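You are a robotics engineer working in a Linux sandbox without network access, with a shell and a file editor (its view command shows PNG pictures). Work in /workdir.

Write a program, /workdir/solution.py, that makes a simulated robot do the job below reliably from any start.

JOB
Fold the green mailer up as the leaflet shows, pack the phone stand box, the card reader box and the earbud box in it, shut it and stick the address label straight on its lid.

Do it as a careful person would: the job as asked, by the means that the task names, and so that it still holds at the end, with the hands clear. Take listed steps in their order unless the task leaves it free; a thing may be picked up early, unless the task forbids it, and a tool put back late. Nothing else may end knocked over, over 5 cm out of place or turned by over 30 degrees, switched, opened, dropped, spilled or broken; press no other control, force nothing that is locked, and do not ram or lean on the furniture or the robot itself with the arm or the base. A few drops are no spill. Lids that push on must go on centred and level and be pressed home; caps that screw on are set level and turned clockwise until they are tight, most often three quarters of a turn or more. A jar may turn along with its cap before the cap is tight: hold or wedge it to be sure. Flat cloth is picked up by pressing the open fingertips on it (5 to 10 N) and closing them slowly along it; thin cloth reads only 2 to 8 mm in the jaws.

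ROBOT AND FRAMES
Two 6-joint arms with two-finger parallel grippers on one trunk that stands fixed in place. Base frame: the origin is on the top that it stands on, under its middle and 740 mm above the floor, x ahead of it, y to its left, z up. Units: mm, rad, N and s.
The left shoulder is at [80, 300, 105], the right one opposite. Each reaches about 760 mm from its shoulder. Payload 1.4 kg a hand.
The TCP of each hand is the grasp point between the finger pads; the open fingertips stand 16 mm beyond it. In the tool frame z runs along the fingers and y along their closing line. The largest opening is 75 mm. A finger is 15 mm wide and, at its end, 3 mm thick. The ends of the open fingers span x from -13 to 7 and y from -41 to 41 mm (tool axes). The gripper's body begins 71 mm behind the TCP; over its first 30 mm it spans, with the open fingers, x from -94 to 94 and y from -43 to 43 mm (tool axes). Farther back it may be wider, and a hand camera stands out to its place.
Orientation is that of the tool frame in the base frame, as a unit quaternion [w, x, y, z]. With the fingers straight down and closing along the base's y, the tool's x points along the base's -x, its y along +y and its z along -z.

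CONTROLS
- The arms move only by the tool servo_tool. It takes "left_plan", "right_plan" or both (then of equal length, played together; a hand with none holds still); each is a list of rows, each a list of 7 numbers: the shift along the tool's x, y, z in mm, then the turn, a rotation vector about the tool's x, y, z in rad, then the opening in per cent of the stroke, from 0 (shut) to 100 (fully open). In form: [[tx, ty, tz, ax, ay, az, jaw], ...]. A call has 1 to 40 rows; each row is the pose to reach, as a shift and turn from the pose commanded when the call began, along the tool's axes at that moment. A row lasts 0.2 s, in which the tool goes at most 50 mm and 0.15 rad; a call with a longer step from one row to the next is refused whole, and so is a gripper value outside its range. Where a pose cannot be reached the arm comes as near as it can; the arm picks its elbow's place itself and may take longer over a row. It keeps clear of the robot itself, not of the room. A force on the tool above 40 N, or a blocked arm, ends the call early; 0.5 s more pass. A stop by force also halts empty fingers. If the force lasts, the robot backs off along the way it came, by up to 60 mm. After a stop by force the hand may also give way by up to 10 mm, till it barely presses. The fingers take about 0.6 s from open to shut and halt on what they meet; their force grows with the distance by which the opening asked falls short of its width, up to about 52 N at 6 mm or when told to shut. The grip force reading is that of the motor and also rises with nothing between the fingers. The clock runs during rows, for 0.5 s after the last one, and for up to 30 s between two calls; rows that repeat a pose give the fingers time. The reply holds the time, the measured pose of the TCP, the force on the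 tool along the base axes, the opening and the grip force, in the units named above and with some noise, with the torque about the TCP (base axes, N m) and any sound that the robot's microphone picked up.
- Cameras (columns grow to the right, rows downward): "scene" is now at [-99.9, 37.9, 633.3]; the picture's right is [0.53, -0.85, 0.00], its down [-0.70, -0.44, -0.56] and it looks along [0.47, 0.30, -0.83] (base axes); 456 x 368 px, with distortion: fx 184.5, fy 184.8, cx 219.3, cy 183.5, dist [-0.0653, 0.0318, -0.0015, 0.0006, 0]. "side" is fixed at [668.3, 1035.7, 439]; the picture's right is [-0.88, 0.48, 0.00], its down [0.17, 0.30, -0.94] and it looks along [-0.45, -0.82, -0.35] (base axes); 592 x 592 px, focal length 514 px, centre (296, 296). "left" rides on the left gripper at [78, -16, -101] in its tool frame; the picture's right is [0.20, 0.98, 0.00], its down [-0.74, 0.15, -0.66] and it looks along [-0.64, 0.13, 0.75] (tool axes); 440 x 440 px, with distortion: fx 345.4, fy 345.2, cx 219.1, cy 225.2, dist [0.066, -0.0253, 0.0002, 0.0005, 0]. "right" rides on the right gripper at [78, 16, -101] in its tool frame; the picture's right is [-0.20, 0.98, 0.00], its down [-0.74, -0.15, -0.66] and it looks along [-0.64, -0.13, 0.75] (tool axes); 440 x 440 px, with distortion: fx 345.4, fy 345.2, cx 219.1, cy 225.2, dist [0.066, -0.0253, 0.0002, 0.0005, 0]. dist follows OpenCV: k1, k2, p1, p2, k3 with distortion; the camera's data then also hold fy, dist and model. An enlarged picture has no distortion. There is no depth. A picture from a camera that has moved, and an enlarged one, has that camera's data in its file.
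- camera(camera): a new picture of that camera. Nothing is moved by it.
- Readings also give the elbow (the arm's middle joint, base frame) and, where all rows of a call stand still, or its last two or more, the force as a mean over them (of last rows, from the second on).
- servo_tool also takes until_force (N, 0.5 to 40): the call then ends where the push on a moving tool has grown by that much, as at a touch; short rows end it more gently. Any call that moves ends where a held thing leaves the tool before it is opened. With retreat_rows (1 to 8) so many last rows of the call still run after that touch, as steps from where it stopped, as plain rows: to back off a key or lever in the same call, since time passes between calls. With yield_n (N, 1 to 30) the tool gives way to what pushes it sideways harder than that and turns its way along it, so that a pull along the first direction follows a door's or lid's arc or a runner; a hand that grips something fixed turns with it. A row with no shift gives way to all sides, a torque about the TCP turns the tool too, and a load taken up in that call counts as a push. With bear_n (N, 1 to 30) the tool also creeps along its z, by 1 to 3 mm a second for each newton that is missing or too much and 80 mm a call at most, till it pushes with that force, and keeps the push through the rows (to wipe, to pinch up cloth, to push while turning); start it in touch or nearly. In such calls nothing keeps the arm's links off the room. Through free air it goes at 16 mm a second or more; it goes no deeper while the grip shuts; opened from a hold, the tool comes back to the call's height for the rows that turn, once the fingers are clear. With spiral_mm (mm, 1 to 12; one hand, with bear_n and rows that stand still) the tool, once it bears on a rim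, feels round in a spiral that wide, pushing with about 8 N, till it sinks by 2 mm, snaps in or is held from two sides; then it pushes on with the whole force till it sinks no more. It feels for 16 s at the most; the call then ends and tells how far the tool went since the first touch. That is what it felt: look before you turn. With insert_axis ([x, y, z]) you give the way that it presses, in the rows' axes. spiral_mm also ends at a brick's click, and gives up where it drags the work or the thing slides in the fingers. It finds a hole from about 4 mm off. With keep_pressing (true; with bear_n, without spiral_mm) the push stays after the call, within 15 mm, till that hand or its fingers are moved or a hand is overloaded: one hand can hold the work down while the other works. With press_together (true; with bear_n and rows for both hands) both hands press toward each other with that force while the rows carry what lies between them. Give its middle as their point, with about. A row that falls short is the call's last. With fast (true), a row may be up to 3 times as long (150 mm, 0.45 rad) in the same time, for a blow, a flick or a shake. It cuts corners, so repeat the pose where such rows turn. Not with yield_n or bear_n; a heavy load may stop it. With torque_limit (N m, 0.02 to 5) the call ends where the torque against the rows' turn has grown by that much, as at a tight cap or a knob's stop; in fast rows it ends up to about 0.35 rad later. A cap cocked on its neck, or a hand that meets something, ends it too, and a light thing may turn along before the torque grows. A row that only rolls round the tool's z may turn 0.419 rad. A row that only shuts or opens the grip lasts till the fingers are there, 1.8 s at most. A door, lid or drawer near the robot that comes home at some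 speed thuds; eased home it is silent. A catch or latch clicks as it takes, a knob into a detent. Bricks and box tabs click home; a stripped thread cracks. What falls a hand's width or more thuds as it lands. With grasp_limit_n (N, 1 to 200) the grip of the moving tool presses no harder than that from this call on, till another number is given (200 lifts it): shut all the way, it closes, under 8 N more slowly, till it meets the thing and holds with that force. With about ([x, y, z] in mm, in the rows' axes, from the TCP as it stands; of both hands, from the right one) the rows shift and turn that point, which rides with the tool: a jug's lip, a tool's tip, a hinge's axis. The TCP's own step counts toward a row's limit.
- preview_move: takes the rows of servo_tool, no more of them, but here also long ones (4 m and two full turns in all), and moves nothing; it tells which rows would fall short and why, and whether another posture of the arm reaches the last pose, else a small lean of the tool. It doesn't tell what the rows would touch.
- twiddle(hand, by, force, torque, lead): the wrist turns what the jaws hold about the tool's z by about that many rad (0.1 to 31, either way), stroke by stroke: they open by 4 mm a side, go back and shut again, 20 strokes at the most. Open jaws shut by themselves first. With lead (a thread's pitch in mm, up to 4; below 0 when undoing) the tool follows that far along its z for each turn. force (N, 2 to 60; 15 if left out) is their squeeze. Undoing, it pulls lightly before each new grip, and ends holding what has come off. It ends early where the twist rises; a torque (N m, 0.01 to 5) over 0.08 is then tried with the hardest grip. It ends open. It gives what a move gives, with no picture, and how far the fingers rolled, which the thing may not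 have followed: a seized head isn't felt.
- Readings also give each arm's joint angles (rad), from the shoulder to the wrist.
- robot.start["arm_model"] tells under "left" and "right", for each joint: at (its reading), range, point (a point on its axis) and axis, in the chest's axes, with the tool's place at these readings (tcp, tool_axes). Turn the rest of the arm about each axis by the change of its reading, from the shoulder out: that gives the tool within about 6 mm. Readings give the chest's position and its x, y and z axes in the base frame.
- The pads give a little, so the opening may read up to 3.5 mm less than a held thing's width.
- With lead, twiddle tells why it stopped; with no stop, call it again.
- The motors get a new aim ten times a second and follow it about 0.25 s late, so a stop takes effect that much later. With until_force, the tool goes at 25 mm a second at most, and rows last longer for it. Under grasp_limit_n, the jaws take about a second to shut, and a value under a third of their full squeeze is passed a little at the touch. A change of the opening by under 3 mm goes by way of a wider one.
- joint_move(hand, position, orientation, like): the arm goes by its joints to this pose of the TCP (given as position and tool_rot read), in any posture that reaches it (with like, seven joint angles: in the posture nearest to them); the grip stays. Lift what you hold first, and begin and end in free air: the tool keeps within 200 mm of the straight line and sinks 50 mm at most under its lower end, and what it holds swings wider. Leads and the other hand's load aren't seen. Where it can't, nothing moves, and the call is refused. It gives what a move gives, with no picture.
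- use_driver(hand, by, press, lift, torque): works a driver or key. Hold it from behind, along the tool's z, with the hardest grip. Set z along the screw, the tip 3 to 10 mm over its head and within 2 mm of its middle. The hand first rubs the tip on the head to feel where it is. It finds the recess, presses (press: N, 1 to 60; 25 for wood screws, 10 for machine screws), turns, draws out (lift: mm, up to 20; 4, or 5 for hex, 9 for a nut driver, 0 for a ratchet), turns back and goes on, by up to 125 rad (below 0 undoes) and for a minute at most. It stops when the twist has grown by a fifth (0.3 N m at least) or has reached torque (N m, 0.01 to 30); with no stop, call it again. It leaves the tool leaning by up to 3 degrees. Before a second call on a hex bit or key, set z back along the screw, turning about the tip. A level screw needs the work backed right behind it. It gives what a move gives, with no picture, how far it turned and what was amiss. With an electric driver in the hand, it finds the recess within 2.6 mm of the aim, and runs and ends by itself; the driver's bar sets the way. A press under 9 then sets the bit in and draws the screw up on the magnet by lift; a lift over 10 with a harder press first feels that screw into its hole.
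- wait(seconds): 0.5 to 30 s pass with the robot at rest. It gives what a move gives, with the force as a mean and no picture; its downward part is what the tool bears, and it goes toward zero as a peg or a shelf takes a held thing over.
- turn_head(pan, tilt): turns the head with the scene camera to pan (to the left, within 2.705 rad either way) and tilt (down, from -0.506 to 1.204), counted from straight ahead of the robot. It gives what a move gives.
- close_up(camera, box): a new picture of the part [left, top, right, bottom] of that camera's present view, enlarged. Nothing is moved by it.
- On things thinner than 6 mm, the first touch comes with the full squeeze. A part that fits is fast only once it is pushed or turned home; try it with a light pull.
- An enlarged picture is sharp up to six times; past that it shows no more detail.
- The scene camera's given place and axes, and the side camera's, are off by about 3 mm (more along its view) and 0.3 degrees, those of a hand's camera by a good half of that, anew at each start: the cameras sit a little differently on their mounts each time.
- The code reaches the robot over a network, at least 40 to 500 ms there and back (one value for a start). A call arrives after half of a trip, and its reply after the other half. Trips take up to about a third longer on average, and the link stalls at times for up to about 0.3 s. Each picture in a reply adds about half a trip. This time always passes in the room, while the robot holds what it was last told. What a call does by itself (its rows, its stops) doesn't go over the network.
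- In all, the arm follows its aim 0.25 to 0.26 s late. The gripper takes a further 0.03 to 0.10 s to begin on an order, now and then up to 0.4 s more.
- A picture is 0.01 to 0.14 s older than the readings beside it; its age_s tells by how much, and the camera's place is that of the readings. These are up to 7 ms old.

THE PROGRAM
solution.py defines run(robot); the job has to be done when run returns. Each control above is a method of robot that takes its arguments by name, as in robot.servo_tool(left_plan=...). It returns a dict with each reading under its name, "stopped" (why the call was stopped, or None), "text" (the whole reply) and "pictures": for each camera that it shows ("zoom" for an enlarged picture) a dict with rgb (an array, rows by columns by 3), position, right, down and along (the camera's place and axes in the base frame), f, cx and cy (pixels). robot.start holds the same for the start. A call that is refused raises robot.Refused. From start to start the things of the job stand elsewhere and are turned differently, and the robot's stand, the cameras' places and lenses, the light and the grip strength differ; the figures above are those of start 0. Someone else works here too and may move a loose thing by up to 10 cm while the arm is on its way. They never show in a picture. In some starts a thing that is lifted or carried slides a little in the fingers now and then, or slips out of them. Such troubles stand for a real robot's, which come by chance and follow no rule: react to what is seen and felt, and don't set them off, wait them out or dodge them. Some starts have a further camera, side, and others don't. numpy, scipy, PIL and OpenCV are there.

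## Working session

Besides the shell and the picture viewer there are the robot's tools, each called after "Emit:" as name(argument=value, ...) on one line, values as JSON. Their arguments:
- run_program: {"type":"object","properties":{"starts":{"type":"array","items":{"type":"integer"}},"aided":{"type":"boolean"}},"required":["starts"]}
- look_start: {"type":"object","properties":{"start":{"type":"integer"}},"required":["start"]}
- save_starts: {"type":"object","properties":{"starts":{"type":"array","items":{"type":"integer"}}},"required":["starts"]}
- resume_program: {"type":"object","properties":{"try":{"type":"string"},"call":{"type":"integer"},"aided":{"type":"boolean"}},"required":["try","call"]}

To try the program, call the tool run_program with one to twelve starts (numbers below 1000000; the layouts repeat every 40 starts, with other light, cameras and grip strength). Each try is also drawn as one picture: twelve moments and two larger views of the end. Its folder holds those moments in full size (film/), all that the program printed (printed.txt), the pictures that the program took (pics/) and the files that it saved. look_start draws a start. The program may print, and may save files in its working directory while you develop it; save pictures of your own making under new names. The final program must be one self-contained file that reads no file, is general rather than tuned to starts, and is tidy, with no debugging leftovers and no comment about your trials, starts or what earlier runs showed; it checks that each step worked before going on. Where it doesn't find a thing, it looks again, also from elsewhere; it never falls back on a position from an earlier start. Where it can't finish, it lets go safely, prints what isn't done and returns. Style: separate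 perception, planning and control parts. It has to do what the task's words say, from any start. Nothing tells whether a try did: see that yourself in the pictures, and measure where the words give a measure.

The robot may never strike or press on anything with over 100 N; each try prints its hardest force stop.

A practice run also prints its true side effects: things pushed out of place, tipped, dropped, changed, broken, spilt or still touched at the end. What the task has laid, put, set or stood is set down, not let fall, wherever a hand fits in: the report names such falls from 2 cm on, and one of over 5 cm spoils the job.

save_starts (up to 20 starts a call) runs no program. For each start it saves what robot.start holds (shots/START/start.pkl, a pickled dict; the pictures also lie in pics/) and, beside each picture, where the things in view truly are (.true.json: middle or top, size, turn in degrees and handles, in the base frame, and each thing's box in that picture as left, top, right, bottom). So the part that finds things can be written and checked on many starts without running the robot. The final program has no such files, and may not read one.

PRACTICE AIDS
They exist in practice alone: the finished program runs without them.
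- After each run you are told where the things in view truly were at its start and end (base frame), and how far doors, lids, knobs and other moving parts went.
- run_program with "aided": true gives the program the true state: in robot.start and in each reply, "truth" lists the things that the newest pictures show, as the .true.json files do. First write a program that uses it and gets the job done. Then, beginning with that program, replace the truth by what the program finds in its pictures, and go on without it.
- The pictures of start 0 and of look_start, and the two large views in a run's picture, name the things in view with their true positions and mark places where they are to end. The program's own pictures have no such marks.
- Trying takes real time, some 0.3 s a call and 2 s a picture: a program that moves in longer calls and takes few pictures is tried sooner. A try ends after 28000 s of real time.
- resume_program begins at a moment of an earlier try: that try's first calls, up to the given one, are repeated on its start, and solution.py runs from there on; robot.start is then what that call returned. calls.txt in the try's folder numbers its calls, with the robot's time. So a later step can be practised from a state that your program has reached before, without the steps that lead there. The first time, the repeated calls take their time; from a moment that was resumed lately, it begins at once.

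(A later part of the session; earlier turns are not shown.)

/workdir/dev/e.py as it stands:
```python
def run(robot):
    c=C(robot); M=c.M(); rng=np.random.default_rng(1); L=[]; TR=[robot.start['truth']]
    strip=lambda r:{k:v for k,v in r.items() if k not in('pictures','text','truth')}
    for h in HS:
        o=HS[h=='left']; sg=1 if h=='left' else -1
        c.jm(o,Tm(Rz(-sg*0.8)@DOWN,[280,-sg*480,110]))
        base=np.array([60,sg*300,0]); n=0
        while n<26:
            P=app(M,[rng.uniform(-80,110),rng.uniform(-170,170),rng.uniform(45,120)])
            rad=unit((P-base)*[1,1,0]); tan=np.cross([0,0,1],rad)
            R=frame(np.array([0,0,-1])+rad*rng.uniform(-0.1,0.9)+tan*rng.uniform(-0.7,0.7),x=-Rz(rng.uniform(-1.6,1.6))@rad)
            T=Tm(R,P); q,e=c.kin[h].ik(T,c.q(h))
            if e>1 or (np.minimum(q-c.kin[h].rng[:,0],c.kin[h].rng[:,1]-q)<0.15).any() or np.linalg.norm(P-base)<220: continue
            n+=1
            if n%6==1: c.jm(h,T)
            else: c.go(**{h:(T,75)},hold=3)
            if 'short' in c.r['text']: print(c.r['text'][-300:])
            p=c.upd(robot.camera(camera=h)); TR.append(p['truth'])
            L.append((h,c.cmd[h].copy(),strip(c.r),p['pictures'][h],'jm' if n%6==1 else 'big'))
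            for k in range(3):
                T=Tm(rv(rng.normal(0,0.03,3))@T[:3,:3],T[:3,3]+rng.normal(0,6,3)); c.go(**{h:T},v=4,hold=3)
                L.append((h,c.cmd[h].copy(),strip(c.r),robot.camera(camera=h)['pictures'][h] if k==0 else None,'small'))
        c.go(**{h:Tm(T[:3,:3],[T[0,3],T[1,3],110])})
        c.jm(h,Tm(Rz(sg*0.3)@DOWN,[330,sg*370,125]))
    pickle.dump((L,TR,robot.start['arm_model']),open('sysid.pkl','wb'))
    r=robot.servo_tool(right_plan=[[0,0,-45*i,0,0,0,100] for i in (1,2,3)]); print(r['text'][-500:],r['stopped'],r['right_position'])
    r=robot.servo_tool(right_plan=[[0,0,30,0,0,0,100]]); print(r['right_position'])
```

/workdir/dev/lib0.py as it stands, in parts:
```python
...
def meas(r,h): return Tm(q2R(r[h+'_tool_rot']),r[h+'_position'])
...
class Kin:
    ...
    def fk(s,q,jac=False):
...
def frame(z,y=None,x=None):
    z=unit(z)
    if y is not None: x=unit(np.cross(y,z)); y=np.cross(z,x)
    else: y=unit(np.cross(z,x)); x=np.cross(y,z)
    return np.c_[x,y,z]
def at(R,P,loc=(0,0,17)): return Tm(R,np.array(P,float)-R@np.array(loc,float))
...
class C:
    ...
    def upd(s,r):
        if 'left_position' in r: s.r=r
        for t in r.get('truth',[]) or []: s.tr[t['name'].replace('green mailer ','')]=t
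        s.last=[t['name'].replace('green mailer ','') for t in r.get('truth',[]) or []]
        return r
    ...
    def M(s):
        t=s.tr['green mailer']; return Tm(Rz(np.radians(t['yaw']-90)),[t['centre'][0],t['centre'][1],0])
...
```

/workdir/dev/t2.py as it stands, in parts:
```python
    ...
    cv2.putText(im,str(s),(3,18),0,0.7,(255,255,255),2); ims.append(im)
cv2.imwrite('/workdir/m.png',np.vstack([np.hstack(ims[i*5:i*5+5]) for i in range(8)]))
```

```bash
cd /workdir
cat > dev/p0_geom.py <<'E'
import cv2
import numpy as np
from scipy.spatial.transform import Rotation

HANDS = ("left", "right")
EX, EY, EZ = np.eye(3)


# ----------------------------------------------------------------------------
# Geometry
# ----------------------------------------------------------------------------

def unit(v):
    v = np.asarray(v, float)
    return v / np.linalg.norm(v)


def rot(vector):
    """Rotation matrix of a rotation vector."""
    return cv2.Rodrigues(np.asarray(vector, float))[0]


def rotvec(R):
    return Rotation.from_matrix(R).as_rotvec()


def pose(R=np.eye(3), p=(0, 0, 0)):
    T = np.eye(4)
    T[:3, :3], T[:3, 3] = R, p
    return T


def inv(T):
    return pose(T[:3, :3].T, -T[:3, :3].T @ T[:3, 3])


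def apply(T, points):
    return np.asarray(points, float) @ T[:3, :3].T + T[:3, 3]


def shift(v):
    return pose(p=v)


def turn_about(point, vector):
    """The motion that turns by a rotation vector about a point."""
    R = rot(vector)
    return pose(R, np.asarray(point, float) - R @ np.asarray(point, float))


def flat_pose(x, y, yaw, z=0.0):
    return pose(rot(EZ * yaw), (x, y, z))


def yaw_of(T):
    return float(np.arctan2(T[1, 0], T[0, 0]))


def wrap(angle, period=2 * np.pi):
    return (angle + period / 2) % period - period / 2


def blend(A, B, t):
    return pose(A[:3, :3] @ rot(rotvec(A[:3, :3].T @ B[:3, :3]) * t), A[:3, 3] * (1 - t) + B[:3, 3] * t)


def gap(A, B):
    """Distance and angle between two poses."""
    return np.linalg.norm(A[:3, 3] - B[:3, 3]), np.linalg.norm(rotvec(A[:3, :3].T @ B[:3, :3]))


def axes(z, x=None, y=None):
    """Tool axes with the fingers along z and the tool's x or y as near as can be to the one given."""
    z = unit(z)
    if y is not None:
        x = unit(np.cross(y, z))
    y = unit(np.cross(z, x))
    return np.column_stack([np.cross(y, z), y, z])


def inside(polygon, xy):
    """Which of the points lie in the polygon."""
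    a, b = polygon[:, None], np.roll(polygon, -1, 0)[:, None]
    x, y = xy[None, :, 0], xy[None, :, 1]
    spans = (a[..., 1] > y) != (b[..., 1] > y)
    rise = np.where(spans, b[..., 1] - a[..., 1], 1.0)
    return (spans & (x < a[..., 0] + (y - a[..., 1]) * (b[..., 0] - a[..., 0]) / rise)).sum(0) % 2 == 1


# ----------------------------------------------------------------------------
# The mailer's die cut. Its frame: x towards the front wall, z up, origin under
# the floor's middle. Names end in + or - for the side of y they lie on.
# ----------------------------------------------------------------------------

CARD = 3.0
HALF_X, HALF_Y = 61.5, 103.0


class Panel:
    """A flat piece of the blank; the outline's closing edge is its crease."""

    def __init__(self, parent, pivot, axis, outline, creases=()):
        self.parent, self.axis = parent, np.array(axis, float)
        self.pivot = np.array([*pivot, CARD / 2])
        self.outline = np.array(outline, float)
        self.cuts = [(self.outline[i], self.outline[i + 1]) for i in range(len(outline) - 1) if i not in creases]


def die_cut():
    def both(half):
        return half + [(x, -y) for x, y in half[::-1]]

    def across(half):
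        return half + [(-x, y) for x, y in half[::-1]]

    notch = [(126.5, 10), (122, 8.9), (118.5, 6), (116.5, 0), (118.5, -6), (122, -8.9), (126.5, -10)]
    corner = [(-285.5 - 22 * np.sin(a), 66 + 22 * np.cos(a)) for a in np.linspace(0, np.pi / 2, 5)]
    panels = {
        "floor": Panel(None, (0, 0), EZ, both([(-HALF_X, HALF_Y), (HALF_X, HALF_Y)]), creases=(0, 1, 2)),
        "front": Panel("floor", (HALF_X, 0), -EY, [(HALF_X, 100), (126.5, 100)] + notch + [(126.5, -100), (HALF_X, -100)], (0, 9)),
        "back": Panel("floor", (-HALF_X, 0), EY, both([(-HALF_X, 100), (-128, 100)]), creases=(0, 1, 2)),
        "lid": Panel("back", (-128, 0), EY, both([(-128, 92.5), (-248.5, 92.5)]), creases=(0, 1, 2)),
        "tuck": Panel("lid", (-248.5, 0), EY, both([(-248.5, 88)] + corner)),
    }
    sides = {
        "front ear": ("front", 100, [(64.5, 100), (64.5, 155), (68, 158.5), (108, 158.5), (123, 133), (124, 100)], ()),
        "back ear": ("back", 100, [(-65, 100), (-65, 155), (-68.5, 158.5), (-110, 158.5), (-123.5, 134), (-125, 100)], ()),
        "outer": ("floor", HALF_Y, across([(63, HALF_Y), (63, 168)]), (1,)),
        "top": ("outer", 168, across([(60, 168), (60, 174.5)]), (0, 1, 2)),
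        "inner": ("top", 174.5, across([(59.5, 174.5), (56.5, 240), (44, 240), (43, 243), (23, 243), (22, 240)]), (2, 3, 4, 6, 7, 8)),
        "wing": ("lid", 92.5, [(-131.5, 92.5), (-134, 104), (-143, 120), (-159, 136), (-181, 149), (-222.5, 149), (-241, 92.5)], ()),
    }
    for side, tag in ((1, "+"), (-1, "-")):
        for name, (parent, crease, outline, creases) in sides.items():
            parent += tag if parent in sides else ""
            panels[name + tag] = Panel(parent, (0, side * crease), side * EX, [(x, side * y) for x, y in outline], creases)
    for x in (-32.5, 32.5):
        for y in (-97.5, 97.5):
            slot = np.array([(x - 13, y - 2.25), (x + 13, y - 2.25), (x + 13, y + 2.25), (x - 13, y + 2.25)])
            panels["floor"].cuts += [(slot[i], slot[i - 1]) for i in range(4)]
            SLOTS.append(slot)
    return panels


SLOTS = []
PANELS = die_cut()


def panel_poses(place, angles):
    """Each panel's pose, for the floor's pose and the creases' angles in degrees."""
    poses = {}
    for name, panel in PANELS.items():
        poses[name] = place if panel.parent is None else poses[panel.parent]
        if angles.get(name):
            poses[name] = poses[name] @ turn_about(panel.pivot, panel.axis * np.radians(angles[name]))
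    return poses
E
cat > dev/p1_see.py <<'E'


# ----------------------------------------------------------------------------
# Perception
# ----------------------------------------------------------------------------

class View:
    """A picture with its camera."""

    def __init__(self, picture, correction=np.eye(4)):
        self.rgb = picture["rgb"]
        R = np.column_stack([picture[k] for k in ("right", "down", "along")])
        self.pose = correction @ pose(Rotation.from_matrix(R).as_matrix(), picture["position"])
        self.f = np.array([picture["f"], picture.get("fy", picture["f"])])
        self.centre = np.array([picture["cx"], picture["cy"]]) - 0.5
        self.dist = np.array(picture.get("dist", [0.0] * 5), float)
        self.size = np.array(self.rgb.shape[1::-1])
        self._green = None

    @property
    def green(self):
        """How green each pixel is; about 0 for wood, grey and white, 0.2 for the card."""
        if self._green is None:
            r, g, b = cv2.split(cv2.GaussianBlur(self.rgb.astype(np.float32), (0, 0), 0.8))
            self._green = np.clip(np.minimum(g - r, 2.2 * (g - b)) / (r + g + b + 20), -0.02, 0.3)
        return self._green

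    def project(self, points, camera=None):
        """Pixels of points; far outside the picture for those behind the camera."""
        q = apply(inv(self.pose if camera is None else camera), points)
        depth = np.maximum(q[..., 2], 1.0)
        x, y = q[..., 0] / depth, q[..., 1] / depth
        k1, k2, p1, p2, _ = self.dist
        r = np.minimum(x * x + y * y, 2.5)
        gain = 1 + k1 * r + k2 * r * r
        uv = np.stack([x * gain + 2 * p1 * x * y + p2 * (r + 2 * x * x),
                       y * gain + p1 * (r + 2 * y * y) + 2 * p2 * x * y], -1) * self.f + self.centre
        return np.where(q[..., 2:] > 1, uv, -1e4)

    def shows(self, uv, margin=2):
        return ((uv >= margin) & (uv < self.size - 1 - margin)).all(-1)

    def sample(self, image, uv):
        uv = uv.astype(np.float32)
        return cv2.remap(image, uv[..., 0], uv[..., 1], cv2.INTER_LINEAR, borderMode=cv2.BORDER_REPLICATE)


def cut_samples(step=5.0):
    """Points along the blank's cut edges: panel names, flat places, outward normals."""
    names, places, normals = [], [], []
    for name, panel in PANELS.items():
        for a, b in panel.cuts:
            n = max(1, int(np.linalg.norm(b - a) / step))
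            normal = unit([a[1] - b[1], b[0] - a[0]])
            probe = ((a + b) / 2 + normal * 0.5)[None]
            if inside(panel.outline, probe)[0] and not any(inside(slot, probe)[0] for slot in SLOTS):
                normal = -normal
            for t in (np.arange(n) + 0.5) / n:
                names.append(name)
                places.append([*(a + (b - a) * t), 0])
                normals.append([*normal, 0])
    return np.array(names), np.array(places), np.array(normals)


CUT_PANEL, CUT_PLACE, CUT_NORMAL = cut_samples()


def hidden_by_card(poses, eye, points, owners):
    """Which points are hidden from the eye by a panel other than their own."""
    hidden = np.zeros(len(points), bool)
    for name, T in poses.items():
        back = inv(T)
        e, p = apply(back, eye) - EZ * CARD / 2, apply(back, points) - EZ * CARD / 2
        crossing = np.flatnonzero((e[2] * p[:, 2] < 0) & (np.abs(p[:, 2]) > 0.5) & (owners != name))
        if len(crossing):
            t = (e[2] / (e[2] - p[crossing, 2]))[:, None]
            hidden[crossing] |= inside(PANELS[name].outline, (e + t * (p[crossing] - e))[:, :2])
    return hidden


def place_samples(poses, names, flat):
    points = np.empty_like(flat)
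    for name in set(names):
        mine = names == name
        points[mine] = apply(poses[name], flat[mine])
    return points


def match_edges(view, camera, poses, reach):
    """Pairs the visible cut edges with green-to-other steps up to `reach` mm away in the picture.

    Gives the panel names, flat places, found pixels, pixel normals and mm per pixel of the matches,
    and the panel names of all the samples that were looked for."""
    eye, flat = camera[:3, 3], CUT_PLACE.copy()
    facing = np.empty(len(flat))
    for name, T in poses.items():
        mine = CUT_PANEL == name
        to_eye = apply(inv(T), eye) - flat[mine] - EZ * CARD / 2
        facing[mine] = to_eye[:, 2] / np.linalg.norm(to_eye, axis=1)
    flat[:, 2] = np.where(facing > 0, CARD, 0.0)
    points = place_samples(poses, CUT_PANEL, flat)
    uv = view.project(points, camera)
    keep = view.shows(uv, 4) & (np.abs(facing) > 0.12)
    keep[keep] = ~hidden_by_card(poses, eye, points[keep], CUT_PANEL[keep])
    names, flat, uv, points = CUT_PANEL[keep], flat[keep], uv[keep], points[keep]
    if not len(names):
        return names, flat, uv, uv, np.zeros(0), names
    along = view.project(place_samples(poses, names, flat + np.cross(CUT_NORMAL[keep], EZ)), camera) - uv
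    outward = view.project(place_samples(poses, names, flat + CUT_NORMAL[keep]), camera) - uv
    normal = along[:, ::-1] * [1, -1] / np.linalg.norm(along, axis=1)[:, None]
    normal *= np.sign((normal * outward).sum(1))[:, None]
    scale = np.linalg.norm(points - eye, axis=1) / view.f[0]
    span = np.maximum(reach / scale, 3.0)
    steps = np.arange(-np.ceil(span.max()) - 3, np.ceil(span.max()) + 4)
    line = uv[:, None] + steps[None, :, None] * normal[:, None]
    green = view.sample(view.green, line)
    drop = green[:, :-2] - green[:, 2:]
    drop[(green[:, :-2] < 0.06) | ~view.shows(line[:, 1:-1], 1)] = 0
    offsets = steps[1:-1]
    score = drop * np.clip(1.3 - (offsets / span[:, None]) ** 2, 0, 1) * (np.abs(offsets) <= span[:, None])
    rows, best = np.arange(len(names)), np.clip(score.argmax(1), 1, len(offsets) - 2)
    a, b, c = (drop[rows, best + k] for k in (-1, 0, 1))
    offset = offsets[best] + np.clip(0.5 * (c - a) / np.maximum(2 * b - a - c, 1e-6), -1, 1)
    ok = score[rows, best] > 0.03
    return names[ok], flat[ok], (uv + offset[:, None] * normal)[ok], normal[ok], scale[ok], names


def fit_edges(views, model, sigma, reaches=(14, 9, 6, 4, 2.5, 2)):
    """Robust fit of a few numbers x, of spread sigma about zero, to the cut edges in the views.

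    model(x) gives the views' cameras and the panels' poses. Returns x, its covariance, and for each
    panel how many edge samples were (met, looked for)."""
    sigma = np.asarray(sigma, float)
    x = np.zeros(len(sigma))
    for reach in reaches:
        cameras, poses = model(x)
        matches = [match_edges(view, camera, poses, reach) for view, camera in zip(views, cameras)]

        def misses(x):
            cameras, poses = model(x)
            return np.concatenate([
                ((view.project(place_samples(poses, names, flat), camera) - uv) * normal).sum(1) * scale
                for view, camera, (names, flat, uv, normal, scale, _) in zip(views, cameras, matches)])

        start = misses(x)
        J = np.column_stack([(misses(x + d) - start) / 0.01 for d in np.diag(sigma) * 0.01])
        step = np.zeros(len(x))
        for width in (reach, reach / 2, reach / 4, reach / 4):
            weight = 1 / (1 + ((start + J @ step) / width) ** 2) ** 2 / 4
            H = J.T @ (J * weight[:, None]) + np.eye(len(x))
            step = -np.linalg.solve(H, J.T @ (weight * start) + x / sigma)
        x = x + step * sigma
    met = np.concatenate([m[0] for m in matches])[np.abs(start + J @ step) < 1.0]
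    sought = np.concatenate([m[5] for m in matches])
    return x, np.linalg.inv(H) * np.outer(sigma, sigma), {n: ((met == n).sum(), (sought == n).sum()) for n in PANELS}
E
cat > dev/dbg.py <<'E'
import pickle, json, glob, time
np.set_printoptions(precision=2, suppress=True, linewidth=200)
def draw(view,camera,poses,k=1):
    im=(255*(view.rgb[:,:,::-1]/255.)**0.7).astype(np.uint8).copy()
    if k!=1: im=cv2.resize(im,None,fx=k,fy=k,interpolation=cv2.INTER_CUBIC)
    for n,T in poses.items():
        z=CARD if apply(inv(T),camera[:3,3])[2]>1.5 else 0
        for a,b in PANELS[n].cuts:
            P=np.linspace([*a,z],[*b,z],max(2,int(np.linalg.norm(a-b)/2))); P=apply(T,P)
            hid=hidden_by_card(poses,camera[:3,3],P,np.array([n]*len(P)))
            for (u,v),hd in zip((view.project(P,camera)+0.5)*k-0.5,hid):
                if not hd and 0<=u<im.shape[1]-1 and 0<=v<im.shape[0]-1: im[int(round(v)),int(round(u))]=(0,0,255)
    return im
def true_place(truth):
    T={t['name'].replace('green mailer ',''):t for t in truth}; m=T['green mailer']
    ref={'front wall':(HALF_X,0),'back wall':(-HALF_X,0),'left outer wall':(0,-HALF_Y),'right outer wall':(0,HALF_Y)}
    A=[(0,0)];B=[m['centre'][:2]]
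    for k,v in ref.items():
        if k in T: A.append(v);B.append(T[k]['pivot'][:2])
    y0=np.radians(m['yaw']-90); A=np.array(A,float);B=np.array(B,float)
    if len(A)>2:
        a=A-A.mean(0);b=B-B.mean(0); y=np.arctan2((a[:,0]*b[:,1]-a[:,1]*b[:,0]).sum(),(a*b).sum()); y0+=np.clip(wrap(y-y0),-.009,.009)
    R=rot(EZ*y0); t=B.mean(0)-R[:2,:2]@A.mean(0); return pose(R,[*t,0])
def montage(ims,cols,f='/workdir/m.png'):
    H=max(i.shape[0] for i in ims); W=max(i.shape[1] for i in ims)
    out=np.zeros((H*((len(ims)+cols-1)//cols),W*min(cols,len(ims)),3),np.uint8)
    for i,im in enumerate(ims): out[i//cols*H:i//cols*H+im.shape[0],i%cols*W:i%cols*W+im.shape[1]]=im
    cv2.imwrite(f,out)
E
cat > dev/t4.py <<'E'
for f in ('p0_geom','p1_see','dbg'): exec(open(f'/workdir/dev/{f}.py').read())
L,TR,am=pickle.load(open('/workdir/runs/012_start23/sysid.pkl','rb'))
ims=[];out=[];k=0
for i,(h,cmd,r,p,kind) in enumerate(L):
    if kind!='small': k+=1; M=true_place(TR[k])
    if p is None: continue
    v=View(p); poses=panel_poses(M,{}); tcp=np.array(r[h+'_position'])
    model=lambda x:([shift(x[:3])@turn_about(tcp,x[3:])@v.pose],poses)
    t=time.time()
    try: x,cov,sc=fit_edges([v],model,[6,6,6,.06,.06,.06],reaches=(20,14,14,9,6,4,2.5,2,2))
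    except Exception as e: print(i,e); continue
    met=sum(a for a,b in sc.values()); so=sum(b for a,b in sc.values())
    if kind!='small' and k%2: print(i,h,M[:2,3],x[:3],np.degrees(x[3:]),np.sqrt(np.diag(cov))[:3],met,so,'%.2fs'%(time.time()-t))
    out.append((i,h,r,x,cov,met,so,M,cmd))
    if kind!='small' and k%4==0: ims.append(draw(v,model(x)[0][0],poses))
montage(ims[:8],4); pickle.dump(out,open('/workdir/dev/fits.pkl','wb'))
E
python3 dev/t4.py
```

```text
0 left [259.03  95.06] [-3.88  3.52 -8.09] [-0.05  3.62  0.12] [2.59 1.36 0.9 ] 78 114 0.06s
8 left [258.97  94.94] [ 4.18  6.59 -5.9 ] [6.49 0.94 2.69] [2.48 4.39 3.58] 52 103 0.05s
16 left [259.  95.] [-2.43  2.53 -3.03] [3.25 1.53 0.82] [4.03 4.98 5.18] 58 121 0.05s
24 left [259.  95.] [-2.82  2.38 -4.96] [2.16 1.3  0.51] [4.35 5.22 4.47] 31 49 0.05s
32 left [259.8  92. ] [ 1.22  5.34 -6.69] [2.71 3.29 0.68] [1.81 1.6  1.33] 83 146 0.05s
40 left [259.8  92. ] [1.34 3.6  2.2 ] [1.38 2.47 0.08] [1.87 1.04 1.62] 97 181 0.05s
48 left [274.   46.8] [0.79 7.96 1.78] [1.32 2.89 0.61] [0.72 0.86 1.41] 148 215 0.09s
56 left [273.94  46.8 ] [-1.98  4.6   2.27] [0.26 3.57 0.16] [2.61 1.95 2.32] 65 93 0.07s
64 left [273.94  46.8 ] [2.57 2.61 3.67] [1.56 2.69 0.18] [1.27 1.96 2.5 ] 59 143 0.08s
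72 left [273.94  46.8 ] [-3.92 -0.17 -4.3 ] [-0.2   2.89 -0.39] [4.29 4.21 3.66] 24 24 0.06s
80 left [274.   46.8] [-0.74  9.38 -6.05] [2.17 3.8  0.05] [1.77 1.05 2.09] 90 129 0.05s
88 left [274.   46.8] [ 1.68 12.47 -9.8 ] [3.06 1.89 0.27] [1.03 1.68 1.38] 104 147 0.08s
96 left [273.94  46.8 ] [-1.16  9.58 -1.03] [3.27 2.6  0.28] [3.29 2.99 3.29] 79 187 0.05s
104 right [274.   46.8] [-3.68  9.02  2.09] [ 4.29 -0.37  3.11] [3.09 2.72 1.9 ] 84 196 0.05s
112 right [274.   46.8] [-2.69  4.41  2.54] [ 2.65 -4.67 -0.67] [2.21 3.79 3.58] 61 127 0.05s
120 right [274.   46.8] [-4.57 -0.23  5.29] [ 2.51 -3.64  1.48] [1.56 2.6  1.35] 103 178 0.05s
128 right [274.04  46.82] [-7.56  7.38  4.27] [ 6.12 -1.72  0.61] [2.21 3.88 2.99] 60 86 0.04s
136 right [274.   46.8] [-0.76  6.47  1.36] [ 2.56 -3.06  2.38] [2.97 1.97 2.62] 85 140 0.05s
144 right [274.   46.8] [-6.58 11.4  10.16] [ 2.58 -4.06  0.89] [1.47 1.83 2.54] 70 166 0.05s
152 right [273.94  46.8 ] [-5.92 13.08  1.72] [ 3.54 -2.81  3.07] [1.89 2.16 1.45] 64 87 0.04s
160 right [273.12  57.04] [-9.03  9.81  4.92] [ 2.49 -2.99  2.06] [1.33 1.8  2.11] 97 164 0.05s
168 right [273.12  57.04] [-7.48 11.9   1.48] [ 3.04 -3.07  1.2 ] [3.06 1.45 2.33] 49 102 0.04s
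176 right [272.88  56.96] [-0.97  6.92  5.5 ] [ 1.92 -4.39  0.43] [1.18 1.41 1.02] 128 221 0.06s
184 right [272.88  56.96] [-9.83 14.86  7.06] [ 2.4  -2.51  1.55] [1.18 0.64 1.65] 91 178 0.05s
192 right [272.88  56.96] [-10.03  13.72   1.51] [ 1.95 -2.49  0.78] [1.36 0.74 1.44] 98 131 0.07s
200 right [273.  57.] [-4.56  9.78  0.15] [ 2.65 -3.15  2.05] [2.01 1.79 1.97] 93 198 0.07s
```

View /workdir/m.png

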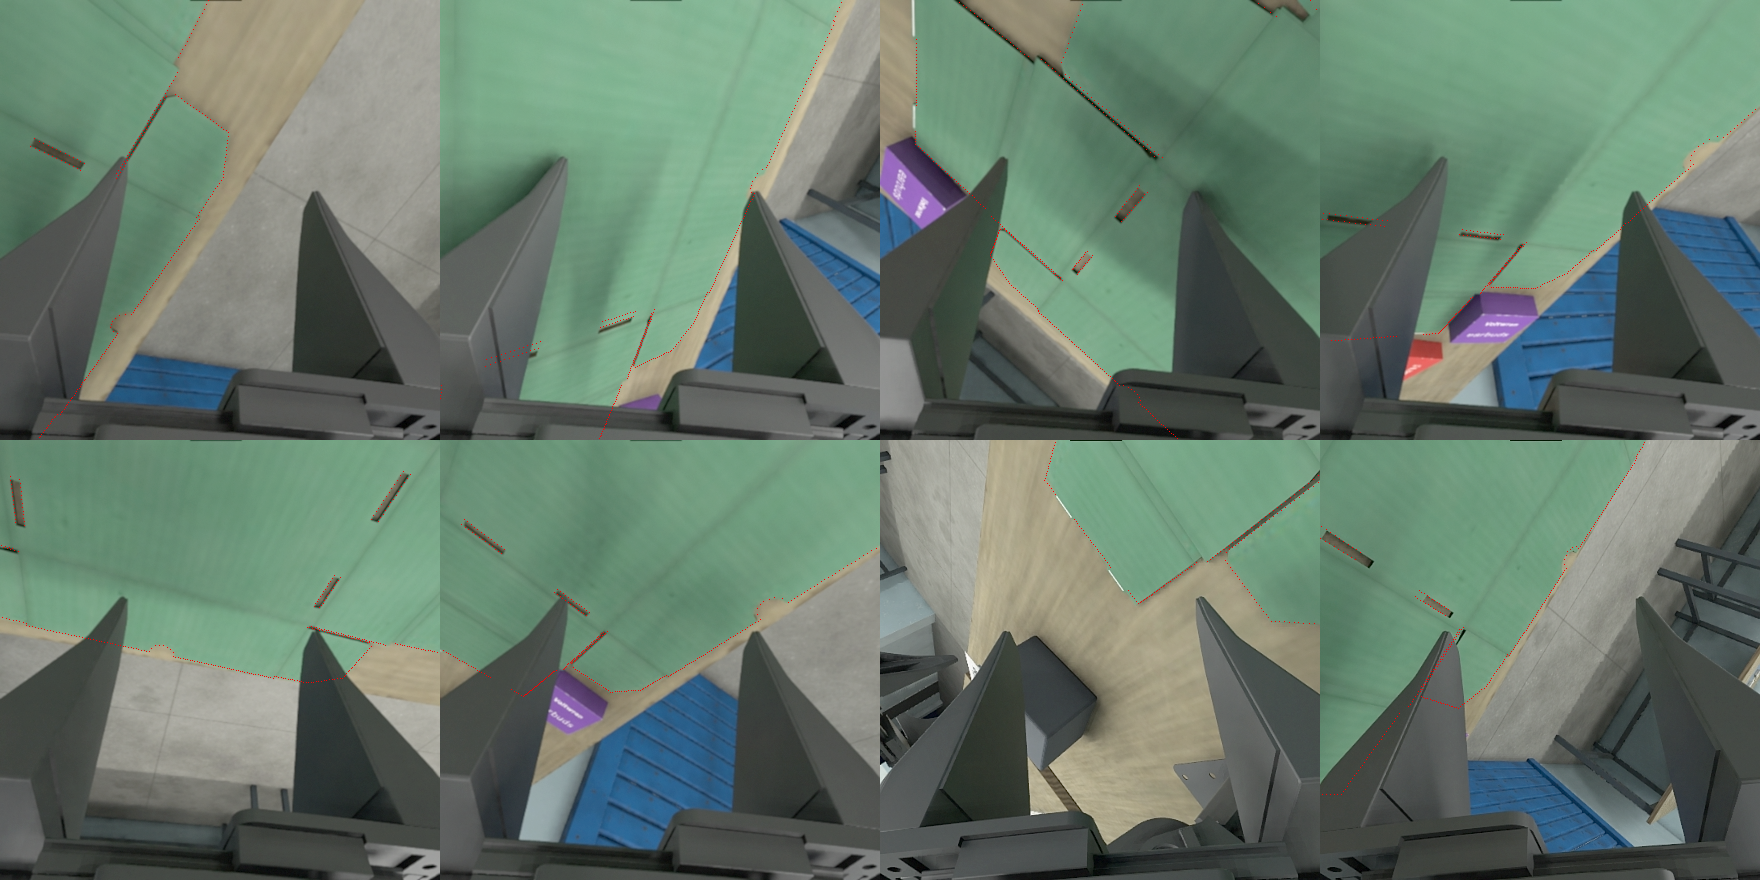

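```bash
cd /workdir
cat > dev/t5.py <<'E'
for f in ('p0_geom','p1_see','dbg'): exec(open(f'/workdir/dev/{f}.py').read())
import importlib.util,sys
sp=importlib.util.spec_from_file_location('l0','/workdir/dev/lib0.py'); l0=importlib.util.module_from_spec(sp); sp.loader.exec_module(l0)
L,TR,am=pickle.load(open('/workdir/runs/012_start23/sysid.pkl','rb'))
def grav(K,q):
    T,J,P=K.fk(q,True); A=J[3:].T
    ms=[(1.2,(P[1]+P[2])/2,2),(1.0,(P[2]+P[3])/2,3),(0.45,P[4],4),(0.35,P[5],5),(0.7,apply(T,[-38,0,-90]),6)]
    return np.array([sum(m*9.81e-3*np.cross(c-P[j],-EZ)@A[j] for m,c,n in ms if j<n) for j in range(6)])
for h in HANDS:
    K=l0.Kin(am[h],np.array([0,0,105.])); D=[];k=0;qp=None;Ms=[]
    for i,(hh,cmd,r,p,kind) in enumerate(L):
        if kind!='small': k+=1; M=true_place(TR[k])
        if hh!=h: continue
        q=np.array(r[h+'_joint angles'])[[0,1,3,4,5,6]]; T=l0.meas(r,h)
        dq=q-qp if qp is not None else q*0; qp=q
        if p is None: continue
        if not Ms or np.linalg.norm(Ms[-1][:2,3]-M[:2,3])>1.5: Ms.append(M)
        v=View(p); F=K.fk(q); mount=inv(T)@v.pose
        D.append((v,q,grav(K,q),np.clip(dq/0.01,-1,1),len(Ms)-1,mount))
    mount=D[0][5].copy(); mount[:3,3]=np.mean([d[5][:3,3] for d in D],0); mount[:3,:3]=Rotation.from_matrix([d[5][:3,:3] for d in D]).mean().as_matrix()
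    print(h,mount[:3,3],len(Ms),'tau mean',np.mean([d[2] for d in D],0),'sd',np.std([d[2] for d in D],0))
    flat=panel_poses(np.eye(4),{}); views=[d[0] for d in D]
    for name,s_f,s_b,s_g,s_s in [('offset',1e-6,1e-6,1e-6,1e-6),('+flex',.01,1e-6,1e-6,1e-6),('+backlash',.01,.01,.02,1e-6),('+scale',.01,.01,.02,.02)]:
        sig=np.r_[[.04]*6,np.array([1,1,1,2,2,2])*s_f,[s_b]*6,[s_g]*6,[s_s]*6,[1.7]*3,[.003]*3,[.5,.5,.004]*len(Ms)]
        def cams(x):
            return [inv(Ms[m]@flat_pose(*x[36+3*m:39+3*m]))@K.fk(q+x[:6]+x[6:12]*g+x[12:18]*d+x[18:24]*np.tanh(g/.03)+x[24:30]*(q-K.q0))@mount@pose(rot(x[33:36]),x[30:33]) for v,q,g,d,m,_ in D]
        t=time.time()
        x,cov,sc=fit_edges(views,lambda x:(cams(x),flat),sig,reaches=(20,14,9,6,4,3,2.5))
        print(name,sum(a for a,b in sc.values()),sum(b for a,b in sc.values()),'%.0fs'%(time.time()-t))
        for nm,a in (('off',0),('flex',6),('bl',12),('gsign',18),('scale',24)):
            if sig[a]>1e-5: print('   ',nm,np.degrees(x[a:a+6]),'+-',np.degrees(np.sqrt(np.diag(cov))[a:a+6]))
        print('    mount',x[30:33],np.degrees(x[33:36]))
        R=[]
        for v,cam in zip(views,cams(x)):
            tip=apply(cam@inv(mount),[0,0,17]); ax=cam[:3,:3]
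            try: y,cv_,_=fit_edges([v],lambda y:([shift(y[:3])@turn_about(tip,y[3:])@cam],flat),[2,2,2,.01,.01,.01],reaches=(6,4,2.5,2)); R.append(y)
            except Exception: pass
        R=np.array(R); print('    resid rms',R[:,:3].std(0),np.degrees(R[:,3:].std(0)))
E
python3 dev/t5.py
```

```text
left [  77.79  -16.01 -100.81] 4 tau mean [ 0.    6.02  5.33  0.53  0.09 -0.  ] sd [0.   2.07 0.42 0.4  0.2  0.01]
offset 1587 7392 17s
    off [-1.71  2.09 -1.34  3.15 -0.19 -0.37] +- [0.06 0.1  0.13 0.12 0.05 0.18]
    mount [ 0.43  1.3  -4.99] [ 0.21 -0.16 -0.14]
    resid rms [1.17 1.27 1.23] [0.22 0.24 0.24]
+flex 2165 7351 16s
    off [-1.46  3.28 -3.49  3.95 -0.03 -0.46] +- [0.07 0.2  0.31 0.16 0.05 0.18]
    flex [ 0.   -0.1   0.15  0.41  0.12  0.07] +- [0.57 0.01 0.06 0.13 0.2  1.1 ]
    mount [-0.05 -1.62 -2.55] [-0.04 -0.1  -0.08]
    resid rms [0.81 1.56 0.92] [0.28 0.21 0.25]
+backlash 2468 7307 17s
    off [-1.2   2.19 -2.23  3.58  0.03 -0.26] +- [0.07 1.04 1.06 0.15 0.04 0.18]
    flex [ 0.   -0.07  0.08  0.65  0.74  0.02] +- [0.57 0.01 0.07 0.15 0.26 1.15]
    bl [-0.22  0.02 -0.01 -0.12 -0.1  -0.03] +- [0.02 0.01 0.01 0.02 0.02 0.05]
    gsign [ 0.    0.55 -0.56  0.   -0.12  0.36] +- [1.15 1.03 1.03 0.03 0.05 0.14]
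    mount [ 0.38 -0.88 -1.35] [ 0.05 -0.11 -0.1 ]
    resid rms [0.78 1.44 0.91] [0.29 0.16 0.19]
+scale 2562 7311 13s
    off [-0.97  1.25 -2.    3.41 -0.02 -0.28] +- [0.09 1.24 1.17 0.19 0.05 0.19]
    flex [ 0.    0.05  0.07  0.23 -0.56  0.01] +- [0.57 0.1  0.13 0.28 0.84 1.15]
    bl [-0.2   0.01 -0.01 -0.11 -0.09 -0.  ] +- [0.02 0.01 0.01 0.02 0.02 0.05]
    gsign [ 0.    0.31 -0.5   0.02 -0.06  0.21] +- [1.15 1.04 1.04 0.03 0.04 0.16]
    scale [-0.48 -0.88 -0.15 -0.89 -0.85 -0.15] +- [0.09 0.72 0.15 0.3  0.52 0.08]
    mount [ 0.31 -1.35 -1.03] [-0.   -0.12 -0.11]
    resid rms [0.85 1.16 0.82] [0.26 0.16 0.24]
right [  77.52   15.87 -101.66] 2 tau mean [0.   7.88 5.54 0.78 0.03 0.  ] sd [0.   2.11 0.32 0.39 0.21 0.02]
offset 2241 7655 12s
    off [ 1.51  0.1   0.82 -4.58  0.4  -1.34] +- [0.06 0.06 0.11 0.11 0.04 0.18]
    mount [-1.23 -0.01 -4.87] [-0.24 -0.03 -0.01]
    resid rms [0.71 0.83 0.63] [0.21 0.25 0.23]
+flex 2844 7660 11s
    off [ 1.68 -2.27  1.77 -4.34  0.53 -1.39] +- [0.06 0.18 0.28 0.12 0.04 0.18]
    flex [ 0.    0.15 -0.04  0.3   1.38 -0.39] +- [0.57 0.01 0.05 0.09 0.18 1.05]
    mount [-0.84 -0.24 -1.29] [ 0.06 -0.04 -0.02]
    resid rms [0.77 0.76 0.5 ] [0.18 0.19 0.2 ]
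+backlash 3018 7658 12s
    off [ 1.67 -1.81  1.03 -3.99  0.5  -1.22] +- [0.06 1.03 1.05 0.13 0.04 0.18]
    flex [ 0.    0.14  0.05  0.27  1.21 -0.01] +- [0.57 0.01 0.05 0.1  0.24 1.14]
    bl [-0.05 -0.03  0.01 -0.   -0.03  0.02] +- [0.01 0.02 0.01 0.02 0.02 0.05]
    gsign [ 0.   -0.46  0.25 -0.47  0.04 -0.57] +- [1.15 1.03 1.03 0.09 0.04 0.1 ]
    mount [-0.47 -0.87 -1.14] [ 0.01 -0.09 -0.07]
    resid rms [0.66 0.81 0.48] [0.16 0.18 0.19]
+scale 3185 7663 15s
    off [ 0.96 -1.51  1.33 -3.69  0.47 -1.37] +- [0.1  1.11 1.14 0.17 0.04 0.18]
    flex [ 0.    0.07 -0.02  0.63  0.69  0.  ] +- [0.57 0.06 0.11 0.28 0.6  1.14]
    bl [-0.11 -0.02  0.02 -0.02 -0.02  0.01] +- [0.01 0.02 0.01 0.02 0.02 0.04]
    gsign [ 0.   -0.37  0.34 -0.47  0.2  -0.17] +- [1.15 1.03 1.03 0.09 0.05 0.16]
    scale [0.69 0.77 0.1  0.38 0.25 0.16] +- [0.08 0.37 0.12 0.25 0.35 0.08]
    mount [-0.62 -1.03 -1.09] [ 0.16 -0.05 -0.04]
    resid rms [0.57 0.62 0.55] [0.16 0.18 0.17]
```

```bash
cd /workdir
cat > dev/p2_arm.py <<'E'


# ----------------------------------------------------------------------------
# The arms' model
# ----------------------------------------------------------------------------

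JOINTS = [0, 1, 3, 4, 5, 6]
TIP = 17.0
FULL = 75.0
# Sections of a finger, from its tip back: z, least x, thickness.
FINGER = np.array([(TIP, -5, 3), (-5, -24, 7), (-30, -46, 16), (-42, -61, 21), (-54, -94, 25), (-66, -94, 25)])


def finger_points(opening, side):
    """Corner points of one finger in the tool frame, section by section."""
    return np.array([[(x, side * (opening / 2 + t), z) for x in (back, 7) for t in (0, thick)] for z, back, thick in FINGER])


class Kinematics:
    """The chain as the readings give it, and the errors by which the true arm departs from it."""

    # Spread of: joint offsets, sag per N m, play with the last turn, play with gravity, camera shift, camera turn.
    SPREAD = np.concatenate([[.025, .03, .03, .05, .03, .03], [1e-5, .002, .002, .012, .015, .01], [.002] * 6,
                             [1e-5, 1e-5, 1e-5, .005, .004, .006], [1.5] * 3, [.003] * 3])

    def __init__(self, model, chest):
        self.rest = np.array(model["at"])[JOINTS]
        self.low, self.high = np.array(model["range"])[JOINTS].T
        self.points = np.array(model["point"])[JOINTS] + chest
        self.axes = np.array([unit(model["axis"][j]) for j in JOINTS])
        self.tool = pose(Rotation.from_matrix(np.array(model["tool_axes"]).T).as_matrix(), np.array(model["tcp"]) + chest)
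        self.errors = np.zeros(len(self.SPREAD))

    def chain(self, q):
        """The tool's pose, and each joint's place and axis."""
        R, t, places, turns = np.eye(3), np.zeros(3), np.empty((6, 3)), np.empty((6, 3))
        for j in range(6):
            places[j], turns[j] = R @ self.points[j] + t, R @ self.axes[j]
            R = R @ rot(self.axes[j] * (q[j] - self.rest[j]))
            t = places[j] - R @ self.points[j]
        return pose(R, t) @ self.tool, places, turns

    def forward(self, q):
        return self.chain(q)[0]

    def gravity(self, q):
        """Rough torque of the arm's weight on each joint, N m."""
        T, places, turns = self.chain(q)
        masses = np.array([0, 1.2, 1.0, 0.45, 0.35, 0.7])
        centres = np.array([places[0], places[1:3].mean(0), places[2:4].mean(0), places[4], places[5], apply(T, (-38, 0, -90))])
        beyond = np.cumsum(masses[::-1])[::-1, None]
        lever = np.cumsum((centres * masses[:, None])[::-1], 0)[::-1] - beyond * places
        return 9.81e-3 * (turns[:, 1] * lever[:, 0] - turns[:, 0] * lever[:, 1])

    def departure(self, q, heading=0.0, errors=None, load=None):
        """True joint angles less the read ones; heading tells which way each joint last turned."""
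        e = self.errors if errors is None else errors
        load = self.gravity(q) if load is None else load
        return e[:6] + e[6:12] * load + e[12:18] * heading + e[18:24] * np.tanh(load / 0.03)

    def true_pose(self, q, heading=0.0):
        return self.forward(q + self.departure(q, heading))

    def inverse(self, T, seed):
        """Joint readings that put the true tool at T, and the miss in mm."""
        q = np.clip(seed, self.low, self.high)
        weights = np.array([1, 1, 1, 200, 200, 200.0])
        off = self.departure(q)
        for i in range(30):
            F, places, turns = self.chain(q + off)
            miss = np.concatenate([T[:3, 3] - F[:3, 3], cv2.Rodrigues(T[:3, :3] @ F[:3, :3].T)[0].ravel()]) * weights
            if i > 1 and np.linalg.norm(miss) < 0.1:
                break
            J = np.vstack([np.cross(turns, F[:3, 3] - places).T, turns.T]) * weights[:, None]
            step = np.linalg.solve(J.T @ J + 20 * np.eye(6), J.T @ miss)
            moved = np.clip(q + step * min(1.0, 0.5 / (np.abs(step).max() + 1e-9)), self.low, self.high)
            if i > 3 and np.abs(moved - q).max() < 2e-4:
                break
            q = moved
            if i < 8:
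                off = self.departure(q)
        return q, float(np.linalg.norm(miss))

    def slack(self, q):
        """How far the nearest joint is from its end, rad."""
        return float(np.minimum(q - self.low, self.high - q).min())
E
python3 - <<'E'
s=open('/workdir/dev/p1_see.py').read()
s=s.replace('''        self._green = None

''','''        self._green = None
        self.blocked = np.zeros(self.rgb.shape[:2], np.uint8)

    def block(self, points, camera=None, margin=0):
        """Marks what lies behind the convex body with these corners as not to be trusted."""
        uv = self.project(points.reshape(-1, 3), camera)
        hull = cv2.convexHull(np.clip(uv[uv[:, 0] > -1e4], -3000, 3000).astype(np.int32)) if (uv[:, 0] > -1e4).any() else None
        if hull is not None:
            cv2.fillConvexPoly(self.blocked, hull, 1)
            cv2.polylines(self.blocked, [hull], True, 1, 1 + 2 * margin)

    def block_own_hand(self, mount, opening):
        """The same for the gripper that carries this camera at `mount` in its tool frame."""
        for side in (1, -1):
            finger = finger_points(opening, side)
            for i in range(len(finger) - 1):
                self.block(finger[i:i + 2], mount, int(self.f[0] / 45))
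        self.block(np.array([(x, y, z) for x in (-94, 10) for y in (-70, 70) for z in (-64, -90)]), mount, 4)

''',1)
s=s.replace('''    keep[keep] = ~hidden_by_card''','''    keep[keep] = view.blocked[tuple(uv[keep, ::-1].astype(int).T)] == 0
    keep[keep] = ~hidden_by_card''')
s=s.replace("| ~view.shows(line[:, 1:-1], 1)] = 0","| ~view.shows(line[:, 1:-1], 1) | (view.sample(view.blocked, line[:, 1:-1]) > 0)] = 0")
open('/workdir/dev/p1_see.py','w').write(s)
E
cat > dev/t6.py <<'E'
for f in ('p0_geom','p1_see','p2_arm','dbg'): exec(open(f'/workdir/dev/{f}.py').read())
L,TR,am=pickle.load(open('/workdir/runs/012_start23/sysid.pkl','rb'))
def meas(r,h):
    w,x,y,z=r[h+'_tool_rot']; return pose(Rotation.from_quat([x,y,z,w]).as_matrix(),r[h+'_position'])
RES={};CAL={};ims=[]
for h in HANDS:
    K=Kinematics(am[h],np.array([0,0,105.])); D=[];k=0;qp=None;Ms=[]
    for i,(hh,cmd,r,p,kind) in enumerate(L):
        if kind!='small': k+=1; M=true_place(TR[k])
        if hh!=h: continue
        q=np.array(r[h+'_joint angles'])[JOINTS]; T=meas(r,h)
        dq=q-qp if qp is not None else q*0; qp=q
        if p is None: continue
        if not Ms or np.linalg.norm(Ms[-1][:2,3]-M[:2,3])>1.5: Ms.append(M)
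        v=View(p); mount=inv(T)@v.pose; v.block_own_hand(mount,75)
        D.append((v,q,K.gravity(q),np.clip(dq/0.01,-1,1),len(Ms)-1,mount))
    mount=D[0][5].copy(); mount[:3,3]=np.mean([d[5][:3,3] for d in D],0); mount[:3,:3]=Rotation.from_matrix([d[5][:3,:3] for d in D]).mean().as_matrix()
    flat=panel_poses(np.eye(4),{}); views=[d[0] for d in D]
    sig=np.r_[K.SPREAD,[.5,.5,.004]*len(Ms)]
    def cams(x): return [inv(Ms[m]@flat_pose(*x[30+3*m:33+3*m]))@K.forward(q+K.departure(q,d,x,g))@mount@pose(rot(x[27:30]),x[24:27]) for v,q,g,d,m,_ in D]
    x,cov,sc=fit_edges(views,lambda x:(cams(x),flat),sig,reaches=(20,14,9,6,4,3,2.5,2))
    print(h,sum(a for a,b in sc.values()),sum(b for a,b in sc.values()),np.degrees(x[:24]),x[24:27]); CAL[h]=x[:30].tolist()
    R=[]
    for v,cam in zip(views,cams(x)):
        tip=apply(cam@inv(mount),[0,0,17])
        try: y,cv_,_=fit_edges([v],lambda y:([shift(y[:3])@turn_about(tip,y[3:])@cam],flat),[1,1,1,.004,.004,.004],reaches=(4,2.5,2)); R.append(y)
        except Exception: continue
        cam=shift(y[:3])@turn_about(tip,y[3:])@cam
        names,fl,uv,nm,scl,_=match_edges(v,cam,flat,3.5)
        for n,f,u,nn,s in zip(names,fl,uv,nm,scl):
            if s>0.8: continue
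            j=np.argmin(np.linalg.norm(CUT_PLACE[:,:2]-f[:2],axis=1)); N=CUT_NORMAL[j]
            g=(v.project(f+N,cam)-v.project(f,cam))@nn; d=(u-v.project(f,cam))@nn/g
            sgn=np.sign(f[1]) or 1
            RES.setdefault((n.rstrip('+-'),round(N[0],2)+0.,round(N[1]*sgn,2)+0.,(np.sign(f[0]) if n=='floor' and abs(N[0])>.5 else 0)),[]).append((d,f[0],abs(f[1])))
    print(np.std(R,0)[:3]); im=draw(v,cam,flat); im[v.blocked>0,0]+=60; ims.append(im)
for k in sorted(RES):
    a=np.array(RES[k])
    if len(a)>7: print(k[0],'n(%.2f %.2f) at(%.0f %.0f) %.2f sd%.1f #%d'%(k[1],k[2],a[:,1].mean(),a[:,2].mean(),np.median(a[:,0]),a[:,0].std(),len(a)))
json.dump(CAL,open('/workdir/dev/cal23.json','w')); montage(ims,2)
E
python3 dev/t6.py
```

```text
left 2009 5265 [-1.11  2.93 -2.57  3.49  0.15 -0.31  0.   -0.07  0.03  0.71  0.05  0.01 -0.17  0.01  0.01 -0.11 -0.06 -0.01  0.    0.   -0.    0.03 -0.02  0.13] [ 0.42 -0.57 -1.45]
[0.41 0.26 0.38]
right 2588 5530 [ 1.63 -2.06  0.98 -3.95  0.47 -1.17  0.    0.13  0.1   0.12  0.94 -0.04 -0.04 -0.01  0.03 -0.02 -0.04  0.05  0.   -0.    0.   -0.43  0.08 -0.42] [-0.64 -0.71 -1.18]
[0.37 0.23 0.32]
back ear n(-1.00 0.04) at(-124 117) -0.16 sd1.1 #79
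back ear n(-0.88 0.48) at(-117 146) -0.36 sd1.9 #55
back ear n(0.00 1.00) at(-87 158) -0.28 sd0.9 #113
back ear n(0.71 0.71) at(-67 157) 0.51 sd1.2 #21
back ear n(1.00 0.00) at(-65 126) 0.31 sd1.4 #156
floor n(-1.00 0.00) at(-20 98) 0.24 sd1.5 #26
floor n(-1.00 0.00) at(46 98) 0.71 sd1.5 #43
floor n(0.00 -1.00) at(7 100) 0.52 sd1.7 #415
floor n(0.00 1.00) at(8 95) 0.37 sd2.0 #425
floor n(1.00 0.00) at(-46 98) 1.06 sd1.1 #14
floor n(1.00 0.00) at(20 98) 1.71 sd1.3 #28
front n(0.24 -0.97) at(124 9) -0.30 sd2.1 #46
front n(0.64 -0.77) at(120 7) -0.45 sd2.1 #58
front n(0.95 -0.32) at(118 3) -0.63 sd1.2 #61
front n(1.00 0.00) at(126 49) 0.13 sd1.0 #680
front ear n(-1.00 0.00) at(64 124) -0.14 sd1.2 #213
front ear n(-0.71 0.71) at(66 157) -0.26 sd1.6 #14
front ear n(0.00 1.00) at(88 158) 0.24 sd1.9 #128
front ear n(0.86 0.51) at(116 145) 0.22 sd1.2 #102
front ear n(1.00 0.03) at(124 116) -0.20 sd0.9 #149
inner n(-1.00 0.05) at(-58 201) -0.19 sd0.9 #215
inner n(0.00 1.00) at(5 240) 0.66 sd1.7 #121
inner n(1.00 0.05) at(58 206) 0.09 sd2.5 #259
outer n(-1.00 0.00) at(-63 136) -0.11 sd0.7 #286
outer n(1.00 0.00) at(63 136) 1.18 sd1.5 #207
wing n(0.51 0.86) at(-168 141) -0.37 sd2.0 #17
wing n(0.71 0.71) at(-151 128) 0.10 sd2.3 #19
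wing n(0.87 0.49) at(-138 111) 1.27 sd1.2 #19
wing n(0.98 0.21) at(-133 99) 1.93 sd1.3 #10
```

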